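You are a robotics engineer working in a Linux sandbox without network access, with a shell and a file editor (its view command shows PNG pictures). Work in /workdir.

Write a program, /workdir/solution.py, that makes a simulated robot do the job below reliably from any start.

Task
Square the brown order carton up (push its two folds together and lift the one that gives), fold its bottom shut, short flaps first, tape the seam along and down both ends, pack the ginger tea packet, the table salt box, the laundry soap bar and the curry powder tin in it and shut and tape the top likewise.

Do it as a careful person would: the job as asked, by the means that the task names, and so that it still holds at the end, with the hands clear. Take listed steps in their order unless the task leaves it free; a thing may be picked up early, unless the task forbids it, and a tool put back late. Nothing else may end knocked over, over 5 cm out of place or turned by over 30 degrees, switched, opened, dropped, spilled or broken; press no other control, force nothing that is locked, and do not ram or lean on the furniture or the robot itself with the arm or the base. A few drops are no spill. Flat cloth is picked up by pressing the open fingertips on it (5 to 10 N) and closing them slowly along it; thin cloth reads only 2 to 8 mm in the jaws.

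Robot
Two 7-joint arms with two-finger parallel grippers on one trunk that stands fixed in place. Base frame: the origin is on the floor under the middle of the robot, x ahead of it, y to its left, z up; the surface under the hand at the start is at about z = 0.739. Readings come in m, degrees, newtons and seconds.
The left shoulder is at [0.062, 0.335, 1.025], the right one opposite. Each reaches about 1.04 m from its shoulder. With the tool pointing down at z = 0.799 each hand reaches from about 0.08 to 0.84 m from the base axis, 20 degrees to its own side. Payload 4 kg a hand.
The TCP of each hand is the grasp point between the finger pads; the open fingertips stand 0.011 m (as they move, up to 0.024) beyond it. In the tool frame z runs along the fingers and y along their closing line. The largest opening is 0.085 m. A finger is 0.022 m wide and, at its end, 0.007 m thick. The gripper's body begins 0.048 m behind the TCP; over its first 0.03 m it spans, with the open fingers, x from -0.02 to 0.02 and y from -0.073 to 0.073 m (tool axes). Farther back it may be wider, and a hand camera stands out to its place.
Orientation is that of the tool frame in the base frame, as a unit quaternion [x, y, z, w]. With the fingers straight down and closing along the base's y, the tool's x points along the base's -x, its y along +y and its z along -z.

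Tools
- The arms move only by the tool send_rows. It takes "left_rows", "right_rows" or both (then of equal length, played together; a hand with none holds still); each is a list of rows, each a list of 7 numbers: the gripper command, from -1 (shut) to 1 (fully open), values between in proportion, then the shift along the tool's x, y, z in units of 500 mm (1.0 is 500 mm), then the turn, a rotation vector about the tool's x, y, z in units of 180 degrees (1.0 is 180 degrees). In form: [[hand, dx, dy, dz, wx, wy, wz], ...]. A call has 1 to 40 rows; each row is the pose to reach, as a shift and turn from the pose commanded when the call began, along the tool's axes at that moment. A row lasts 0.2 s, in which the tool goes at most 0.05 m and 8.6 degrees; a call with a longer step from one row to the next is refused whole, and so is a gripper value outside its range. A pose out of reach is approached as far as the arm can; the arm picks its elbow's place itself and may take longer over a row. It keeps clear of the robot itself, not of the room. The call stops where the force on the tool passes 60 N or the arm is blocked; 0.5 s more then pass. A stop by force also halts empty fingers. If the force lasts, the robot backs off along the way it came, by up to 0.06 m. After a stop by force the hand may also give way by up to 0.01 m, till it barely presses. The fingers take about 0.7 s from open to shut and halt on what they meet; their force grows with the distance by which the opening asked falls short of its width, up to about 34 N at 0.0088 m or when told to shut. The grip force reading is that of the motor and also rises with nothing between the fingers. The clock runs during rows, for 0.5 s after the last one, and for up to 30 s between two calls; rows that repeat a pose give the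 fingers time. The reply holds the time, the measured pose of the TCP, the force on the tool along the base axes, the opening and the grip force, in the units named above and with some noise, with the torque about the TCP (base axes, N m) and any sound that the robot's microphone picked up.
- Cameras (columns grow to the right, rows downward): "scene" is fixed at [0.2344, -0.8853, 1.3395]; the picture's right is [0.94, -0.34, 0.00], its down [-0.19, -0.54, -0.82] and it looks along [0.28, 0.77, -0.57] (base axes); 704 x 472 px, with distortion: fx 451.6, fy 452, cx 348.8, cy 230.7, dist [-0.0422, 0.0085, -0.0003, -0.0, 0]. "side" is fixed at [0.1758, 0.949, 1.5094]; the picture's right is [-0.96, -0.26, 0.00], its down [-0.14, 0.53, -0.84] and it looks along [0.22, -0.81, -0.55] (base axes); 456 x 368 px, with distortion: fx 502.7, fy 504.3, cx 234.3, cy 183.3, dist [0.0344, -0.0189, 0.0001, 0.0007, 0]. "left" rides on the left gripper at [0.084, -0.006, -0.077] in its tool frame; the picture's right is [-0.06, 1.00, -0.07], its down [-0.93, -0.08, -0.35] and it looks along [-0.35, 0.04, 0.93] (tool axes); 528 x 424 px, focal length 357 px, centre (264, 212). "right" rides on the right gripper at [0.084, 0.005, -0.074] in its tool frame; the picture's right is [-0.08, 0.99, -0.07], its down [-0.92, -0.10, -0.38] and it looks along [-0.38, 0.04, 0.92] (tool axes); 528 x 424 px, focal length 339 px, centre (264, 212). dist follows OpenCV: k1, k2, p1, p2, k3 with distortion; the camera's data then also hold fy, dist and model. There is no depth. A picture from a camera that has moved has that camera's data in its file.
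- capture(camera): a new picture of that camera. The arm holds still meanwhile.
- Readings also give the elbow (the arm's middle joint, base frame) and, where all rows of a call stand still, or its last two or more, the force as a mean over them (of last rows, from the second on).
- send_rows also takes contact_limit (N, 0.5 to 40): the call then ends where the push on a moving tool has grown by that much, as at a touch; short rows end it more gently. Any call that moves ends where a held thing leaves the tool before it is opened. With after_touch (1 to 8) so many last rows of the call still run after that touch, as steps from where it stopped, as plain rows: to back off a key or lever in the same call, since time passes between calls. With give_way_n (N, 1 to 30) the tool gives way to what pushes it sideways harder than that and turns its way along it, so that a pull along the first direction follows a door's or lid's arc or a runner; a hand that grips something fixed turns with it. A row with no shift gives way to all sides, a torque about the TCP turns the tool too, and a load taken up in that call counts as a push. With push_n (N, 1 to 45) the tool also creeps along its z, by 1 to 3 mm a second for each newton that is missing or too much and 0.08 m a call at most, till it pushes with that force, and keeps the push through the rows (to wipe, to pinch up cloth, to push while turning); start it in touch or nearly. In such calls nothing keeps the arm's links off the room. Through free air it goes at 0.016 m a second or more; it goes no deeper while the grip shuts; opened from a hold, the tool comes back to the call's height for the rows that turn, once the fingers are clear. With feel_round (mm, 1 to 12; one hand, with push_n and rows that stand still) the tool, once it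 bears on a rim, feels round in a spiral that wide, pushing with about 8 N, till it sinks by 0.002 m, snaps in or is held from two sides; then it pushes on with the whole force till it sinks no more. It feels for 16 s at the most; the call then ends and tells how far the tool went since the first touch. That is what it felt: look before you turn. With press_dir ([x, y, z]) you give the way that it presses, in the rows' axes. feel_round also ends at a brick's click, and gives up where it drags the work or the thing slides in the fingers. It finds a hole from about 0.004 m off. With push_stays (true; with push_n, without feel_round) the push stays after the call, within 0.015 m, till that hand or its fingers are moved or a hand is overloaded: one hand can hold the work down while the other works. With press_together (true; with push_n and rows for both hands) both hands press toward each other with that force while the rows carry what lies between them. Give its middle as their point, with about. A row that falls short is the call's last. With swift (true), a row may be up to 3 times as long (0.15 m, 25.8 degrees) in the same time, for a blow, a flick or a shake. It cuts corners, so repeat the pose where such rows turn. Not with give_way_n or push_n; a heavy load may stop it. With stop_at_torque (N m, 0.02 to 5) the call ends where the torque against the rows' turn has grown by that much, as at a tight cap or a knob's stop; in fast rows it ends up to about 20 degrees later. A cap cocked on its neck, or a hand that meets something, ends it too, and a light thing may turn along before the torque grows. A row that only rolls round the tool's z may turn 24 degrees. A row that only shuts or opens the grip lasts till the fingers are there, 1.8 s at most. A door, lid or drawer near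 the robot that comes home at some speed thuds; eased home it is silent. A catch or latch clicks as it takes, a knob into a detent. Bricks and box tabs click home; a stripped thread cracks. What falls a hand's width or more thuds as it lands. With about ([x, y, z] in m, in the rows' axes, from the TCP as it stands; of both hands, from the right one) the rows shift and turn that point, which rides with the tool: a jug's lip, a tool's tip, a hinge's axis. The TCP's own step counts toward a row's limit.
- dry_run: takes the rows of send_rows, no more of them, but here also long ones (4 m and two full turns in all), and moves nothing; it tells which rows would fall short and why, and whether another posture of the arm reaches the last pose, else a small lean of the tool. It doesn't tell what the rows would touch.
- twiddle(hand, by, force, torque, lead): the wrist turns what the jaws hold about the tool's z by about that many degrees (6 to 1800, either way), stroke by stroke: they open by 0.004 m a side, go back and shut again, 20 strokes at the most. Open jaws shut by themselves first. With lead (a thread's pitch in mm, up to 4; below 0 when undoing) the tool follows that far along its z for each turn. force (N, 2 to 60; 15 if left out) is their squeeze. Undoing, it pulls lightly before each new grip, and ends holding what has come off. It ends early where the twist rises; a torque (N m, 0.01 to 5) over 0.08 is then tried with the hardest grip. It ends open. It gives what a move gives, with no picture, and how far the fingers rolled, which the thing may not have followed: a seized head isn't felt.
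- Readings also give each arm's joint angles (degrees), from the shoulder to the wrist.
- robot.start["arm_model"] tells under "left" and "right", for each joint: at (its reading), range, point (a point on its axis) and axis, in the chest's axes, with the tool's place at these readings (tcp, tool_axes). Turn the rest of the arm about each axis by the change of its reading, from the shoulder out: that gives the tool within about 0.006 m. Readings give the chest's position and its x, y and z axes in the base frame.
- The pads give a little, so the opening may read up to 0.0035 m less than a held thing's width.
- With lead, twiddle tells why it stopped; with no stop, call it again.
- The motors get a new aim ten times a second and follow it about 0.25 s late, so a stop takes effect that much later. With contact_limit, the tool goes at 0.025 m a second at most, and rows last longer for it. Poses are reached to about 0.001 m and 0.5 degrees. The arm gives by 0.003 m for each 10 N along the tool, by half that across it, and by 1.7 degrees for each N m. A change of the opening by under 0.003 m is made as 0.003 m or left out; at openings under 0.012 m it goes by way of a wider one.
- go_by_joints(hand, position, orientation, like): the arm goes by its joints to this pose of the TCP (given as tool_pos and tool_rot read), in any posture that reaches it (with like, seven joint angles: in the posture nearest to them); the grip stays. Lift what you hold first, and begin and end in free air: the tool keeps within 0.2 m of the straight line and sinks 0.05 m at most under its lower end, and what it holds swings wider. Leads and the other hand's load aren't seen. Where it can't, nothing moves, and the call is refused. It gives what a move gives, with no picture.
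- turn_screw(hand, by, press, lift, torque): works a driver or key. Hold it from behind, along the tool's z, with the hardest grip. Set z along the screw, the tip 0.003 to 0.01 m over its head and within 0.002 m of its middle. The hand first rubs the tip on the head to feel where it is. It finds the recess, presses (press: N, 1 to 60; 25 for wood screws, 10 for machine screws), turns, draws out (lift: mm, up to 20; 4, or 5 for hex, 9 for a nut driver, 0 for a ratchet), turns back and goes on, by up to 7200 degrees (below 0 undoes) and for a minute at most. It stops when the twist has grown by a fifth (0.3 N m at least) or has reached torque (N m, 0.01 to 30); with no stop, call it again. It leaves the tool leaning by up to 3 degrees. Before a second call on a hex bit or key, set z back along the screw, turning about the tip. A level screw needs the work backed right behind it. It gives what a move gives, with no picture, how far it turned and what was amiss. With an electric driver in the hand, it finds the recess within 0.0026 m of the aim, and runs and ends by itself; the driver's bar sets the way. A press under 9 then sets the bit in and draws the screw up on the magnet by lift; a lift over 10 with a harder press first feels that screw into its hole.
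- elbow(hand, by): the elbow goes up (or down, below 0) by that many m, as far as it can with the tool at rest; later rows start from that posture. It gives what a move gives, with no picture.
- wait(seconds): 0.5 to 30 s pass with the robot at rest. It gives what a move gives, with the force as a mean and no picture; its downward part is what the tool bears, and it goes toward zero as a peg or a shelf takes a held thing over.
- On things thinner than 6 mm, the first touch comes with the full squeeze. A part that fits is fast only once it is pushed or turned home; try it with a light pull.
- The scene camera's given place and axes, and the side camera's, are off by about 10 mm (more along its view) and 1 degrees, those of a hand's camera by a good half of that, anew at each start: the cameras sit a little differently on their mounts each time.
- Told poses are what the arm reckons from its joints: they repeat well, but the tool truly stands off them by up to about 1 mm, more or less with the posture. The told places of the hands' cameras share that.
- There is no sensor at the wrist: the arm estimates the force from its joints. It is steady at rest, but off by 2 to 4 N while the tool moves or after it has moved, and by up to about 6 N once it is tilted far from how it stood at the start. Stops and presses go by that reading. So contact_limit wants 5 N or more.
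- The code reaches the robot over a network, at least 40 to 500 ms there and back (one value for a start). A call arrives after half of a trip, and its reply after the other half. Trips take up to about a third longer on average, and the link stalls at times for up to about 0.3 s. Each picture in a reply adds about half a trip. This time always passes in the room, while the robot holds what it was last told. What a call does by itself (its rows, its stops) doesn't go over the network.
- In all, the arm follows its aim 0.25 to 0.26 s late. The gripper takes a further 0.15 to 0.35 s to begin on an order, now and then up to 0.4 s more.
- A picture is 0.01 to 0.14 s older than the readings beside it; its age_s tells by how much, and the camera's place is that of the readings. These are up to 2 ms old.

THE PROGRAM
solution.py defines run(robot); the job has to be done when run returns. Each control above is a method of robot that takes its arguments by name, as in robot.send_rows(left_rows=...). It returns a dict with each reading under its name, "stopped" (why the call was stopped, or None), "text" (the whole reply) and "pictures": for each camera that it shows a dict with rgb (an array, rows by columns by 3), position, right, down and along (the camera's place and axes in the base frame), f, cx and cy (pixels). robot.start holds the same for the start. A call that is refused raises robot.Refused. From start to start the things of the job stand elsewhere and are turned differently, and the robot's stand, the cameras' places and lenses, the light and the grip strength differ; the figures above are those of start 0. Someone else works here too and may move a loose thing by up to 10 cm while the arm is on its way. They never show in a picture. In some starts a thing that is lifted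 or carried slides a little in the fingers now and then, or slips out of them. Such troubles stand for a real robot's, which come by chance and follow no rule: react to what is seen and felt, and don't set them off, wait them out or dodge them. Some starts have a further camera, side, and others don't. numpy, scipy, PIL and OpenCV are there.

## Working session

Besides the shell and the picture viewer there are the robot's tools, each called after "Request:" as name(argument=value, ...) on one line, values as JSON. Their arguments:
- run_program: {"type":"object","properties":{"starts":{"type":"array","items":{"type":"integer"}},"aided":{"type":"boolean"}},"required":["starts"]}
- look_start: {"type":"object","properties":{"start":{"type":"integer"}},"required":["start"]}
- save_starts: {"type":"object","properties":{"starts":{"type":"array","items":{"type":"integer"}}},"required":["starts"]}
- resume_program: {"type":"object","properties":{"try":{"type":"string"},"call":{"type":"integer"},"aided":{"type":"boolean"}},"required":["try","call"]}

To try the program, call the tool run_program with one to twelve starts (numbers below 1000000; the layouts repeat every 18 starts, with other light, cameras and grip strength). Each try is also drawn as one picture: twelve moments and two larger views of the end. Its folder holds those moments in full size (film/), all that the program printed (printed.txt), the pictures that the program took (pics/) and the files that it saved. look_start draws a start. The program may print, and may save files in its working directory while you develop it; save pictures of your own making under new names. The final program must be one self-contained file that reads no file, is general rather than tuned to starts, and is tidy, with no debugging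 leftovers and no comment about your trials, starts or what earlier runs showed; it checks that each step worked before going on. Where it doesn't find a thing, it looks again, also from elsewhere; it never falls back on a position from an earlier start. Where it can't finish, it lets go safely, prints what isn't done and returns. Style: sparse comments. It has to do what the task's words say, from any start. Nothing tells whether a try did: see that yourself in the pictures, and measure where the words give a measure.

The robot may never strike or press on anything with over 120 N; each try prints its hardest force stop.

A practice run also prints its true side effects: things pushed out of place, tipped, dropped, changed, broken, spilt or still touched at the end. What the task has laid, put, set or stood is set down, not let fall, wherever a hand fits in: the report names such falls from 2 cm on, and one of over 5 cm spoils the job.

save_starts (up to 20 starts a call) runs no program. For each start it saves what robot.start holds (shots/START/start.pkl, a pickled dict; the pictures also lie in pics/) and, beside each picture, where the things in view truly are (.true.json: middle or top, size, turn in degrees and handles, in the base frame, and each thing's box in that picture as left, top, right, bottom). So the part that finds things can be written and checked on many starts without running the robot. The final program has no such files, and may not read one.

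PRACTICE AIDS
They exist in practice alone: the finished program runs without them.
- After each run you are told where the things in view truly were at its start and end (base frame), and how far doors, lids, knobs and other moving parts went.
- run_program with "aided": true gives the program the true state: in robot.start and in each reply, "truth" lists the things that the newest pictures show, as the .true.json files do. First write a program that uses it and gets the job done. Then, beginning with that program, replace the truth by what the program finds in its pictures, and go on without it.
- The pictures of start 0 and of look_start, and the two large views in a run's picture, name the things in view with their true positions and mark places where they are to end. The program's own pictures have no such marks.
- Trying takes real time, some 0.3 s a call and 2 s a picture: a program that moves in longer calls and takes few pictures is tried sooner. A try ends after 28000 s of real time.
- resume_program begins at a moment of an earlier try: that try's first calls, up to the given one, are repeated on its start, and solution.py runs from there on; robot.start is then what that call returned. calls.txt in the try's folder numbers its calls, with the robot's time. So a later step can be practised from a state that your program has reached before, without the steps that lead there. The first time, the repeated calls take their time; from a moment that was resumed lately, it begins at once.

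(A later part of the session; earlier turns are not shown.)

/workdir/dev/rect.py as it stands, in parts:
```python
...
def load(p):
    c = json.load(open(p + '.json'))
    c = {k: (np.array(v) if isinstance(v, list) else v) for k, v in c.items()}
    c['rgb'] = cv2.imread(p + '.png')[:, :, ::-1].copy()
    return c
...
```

View /workdir/v/a.png

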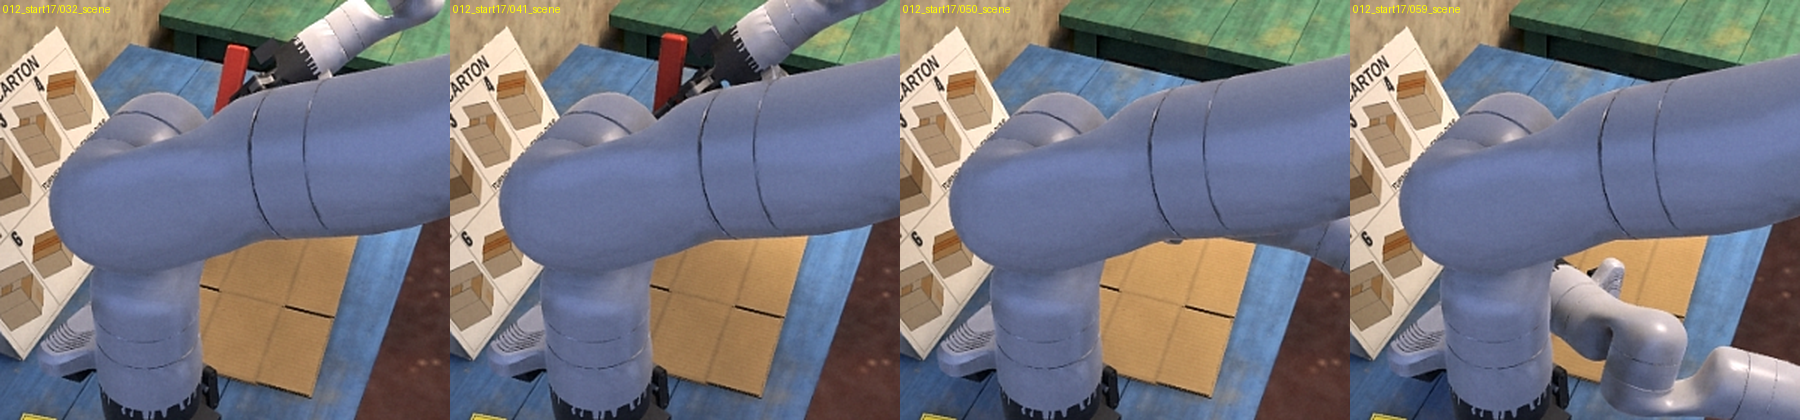

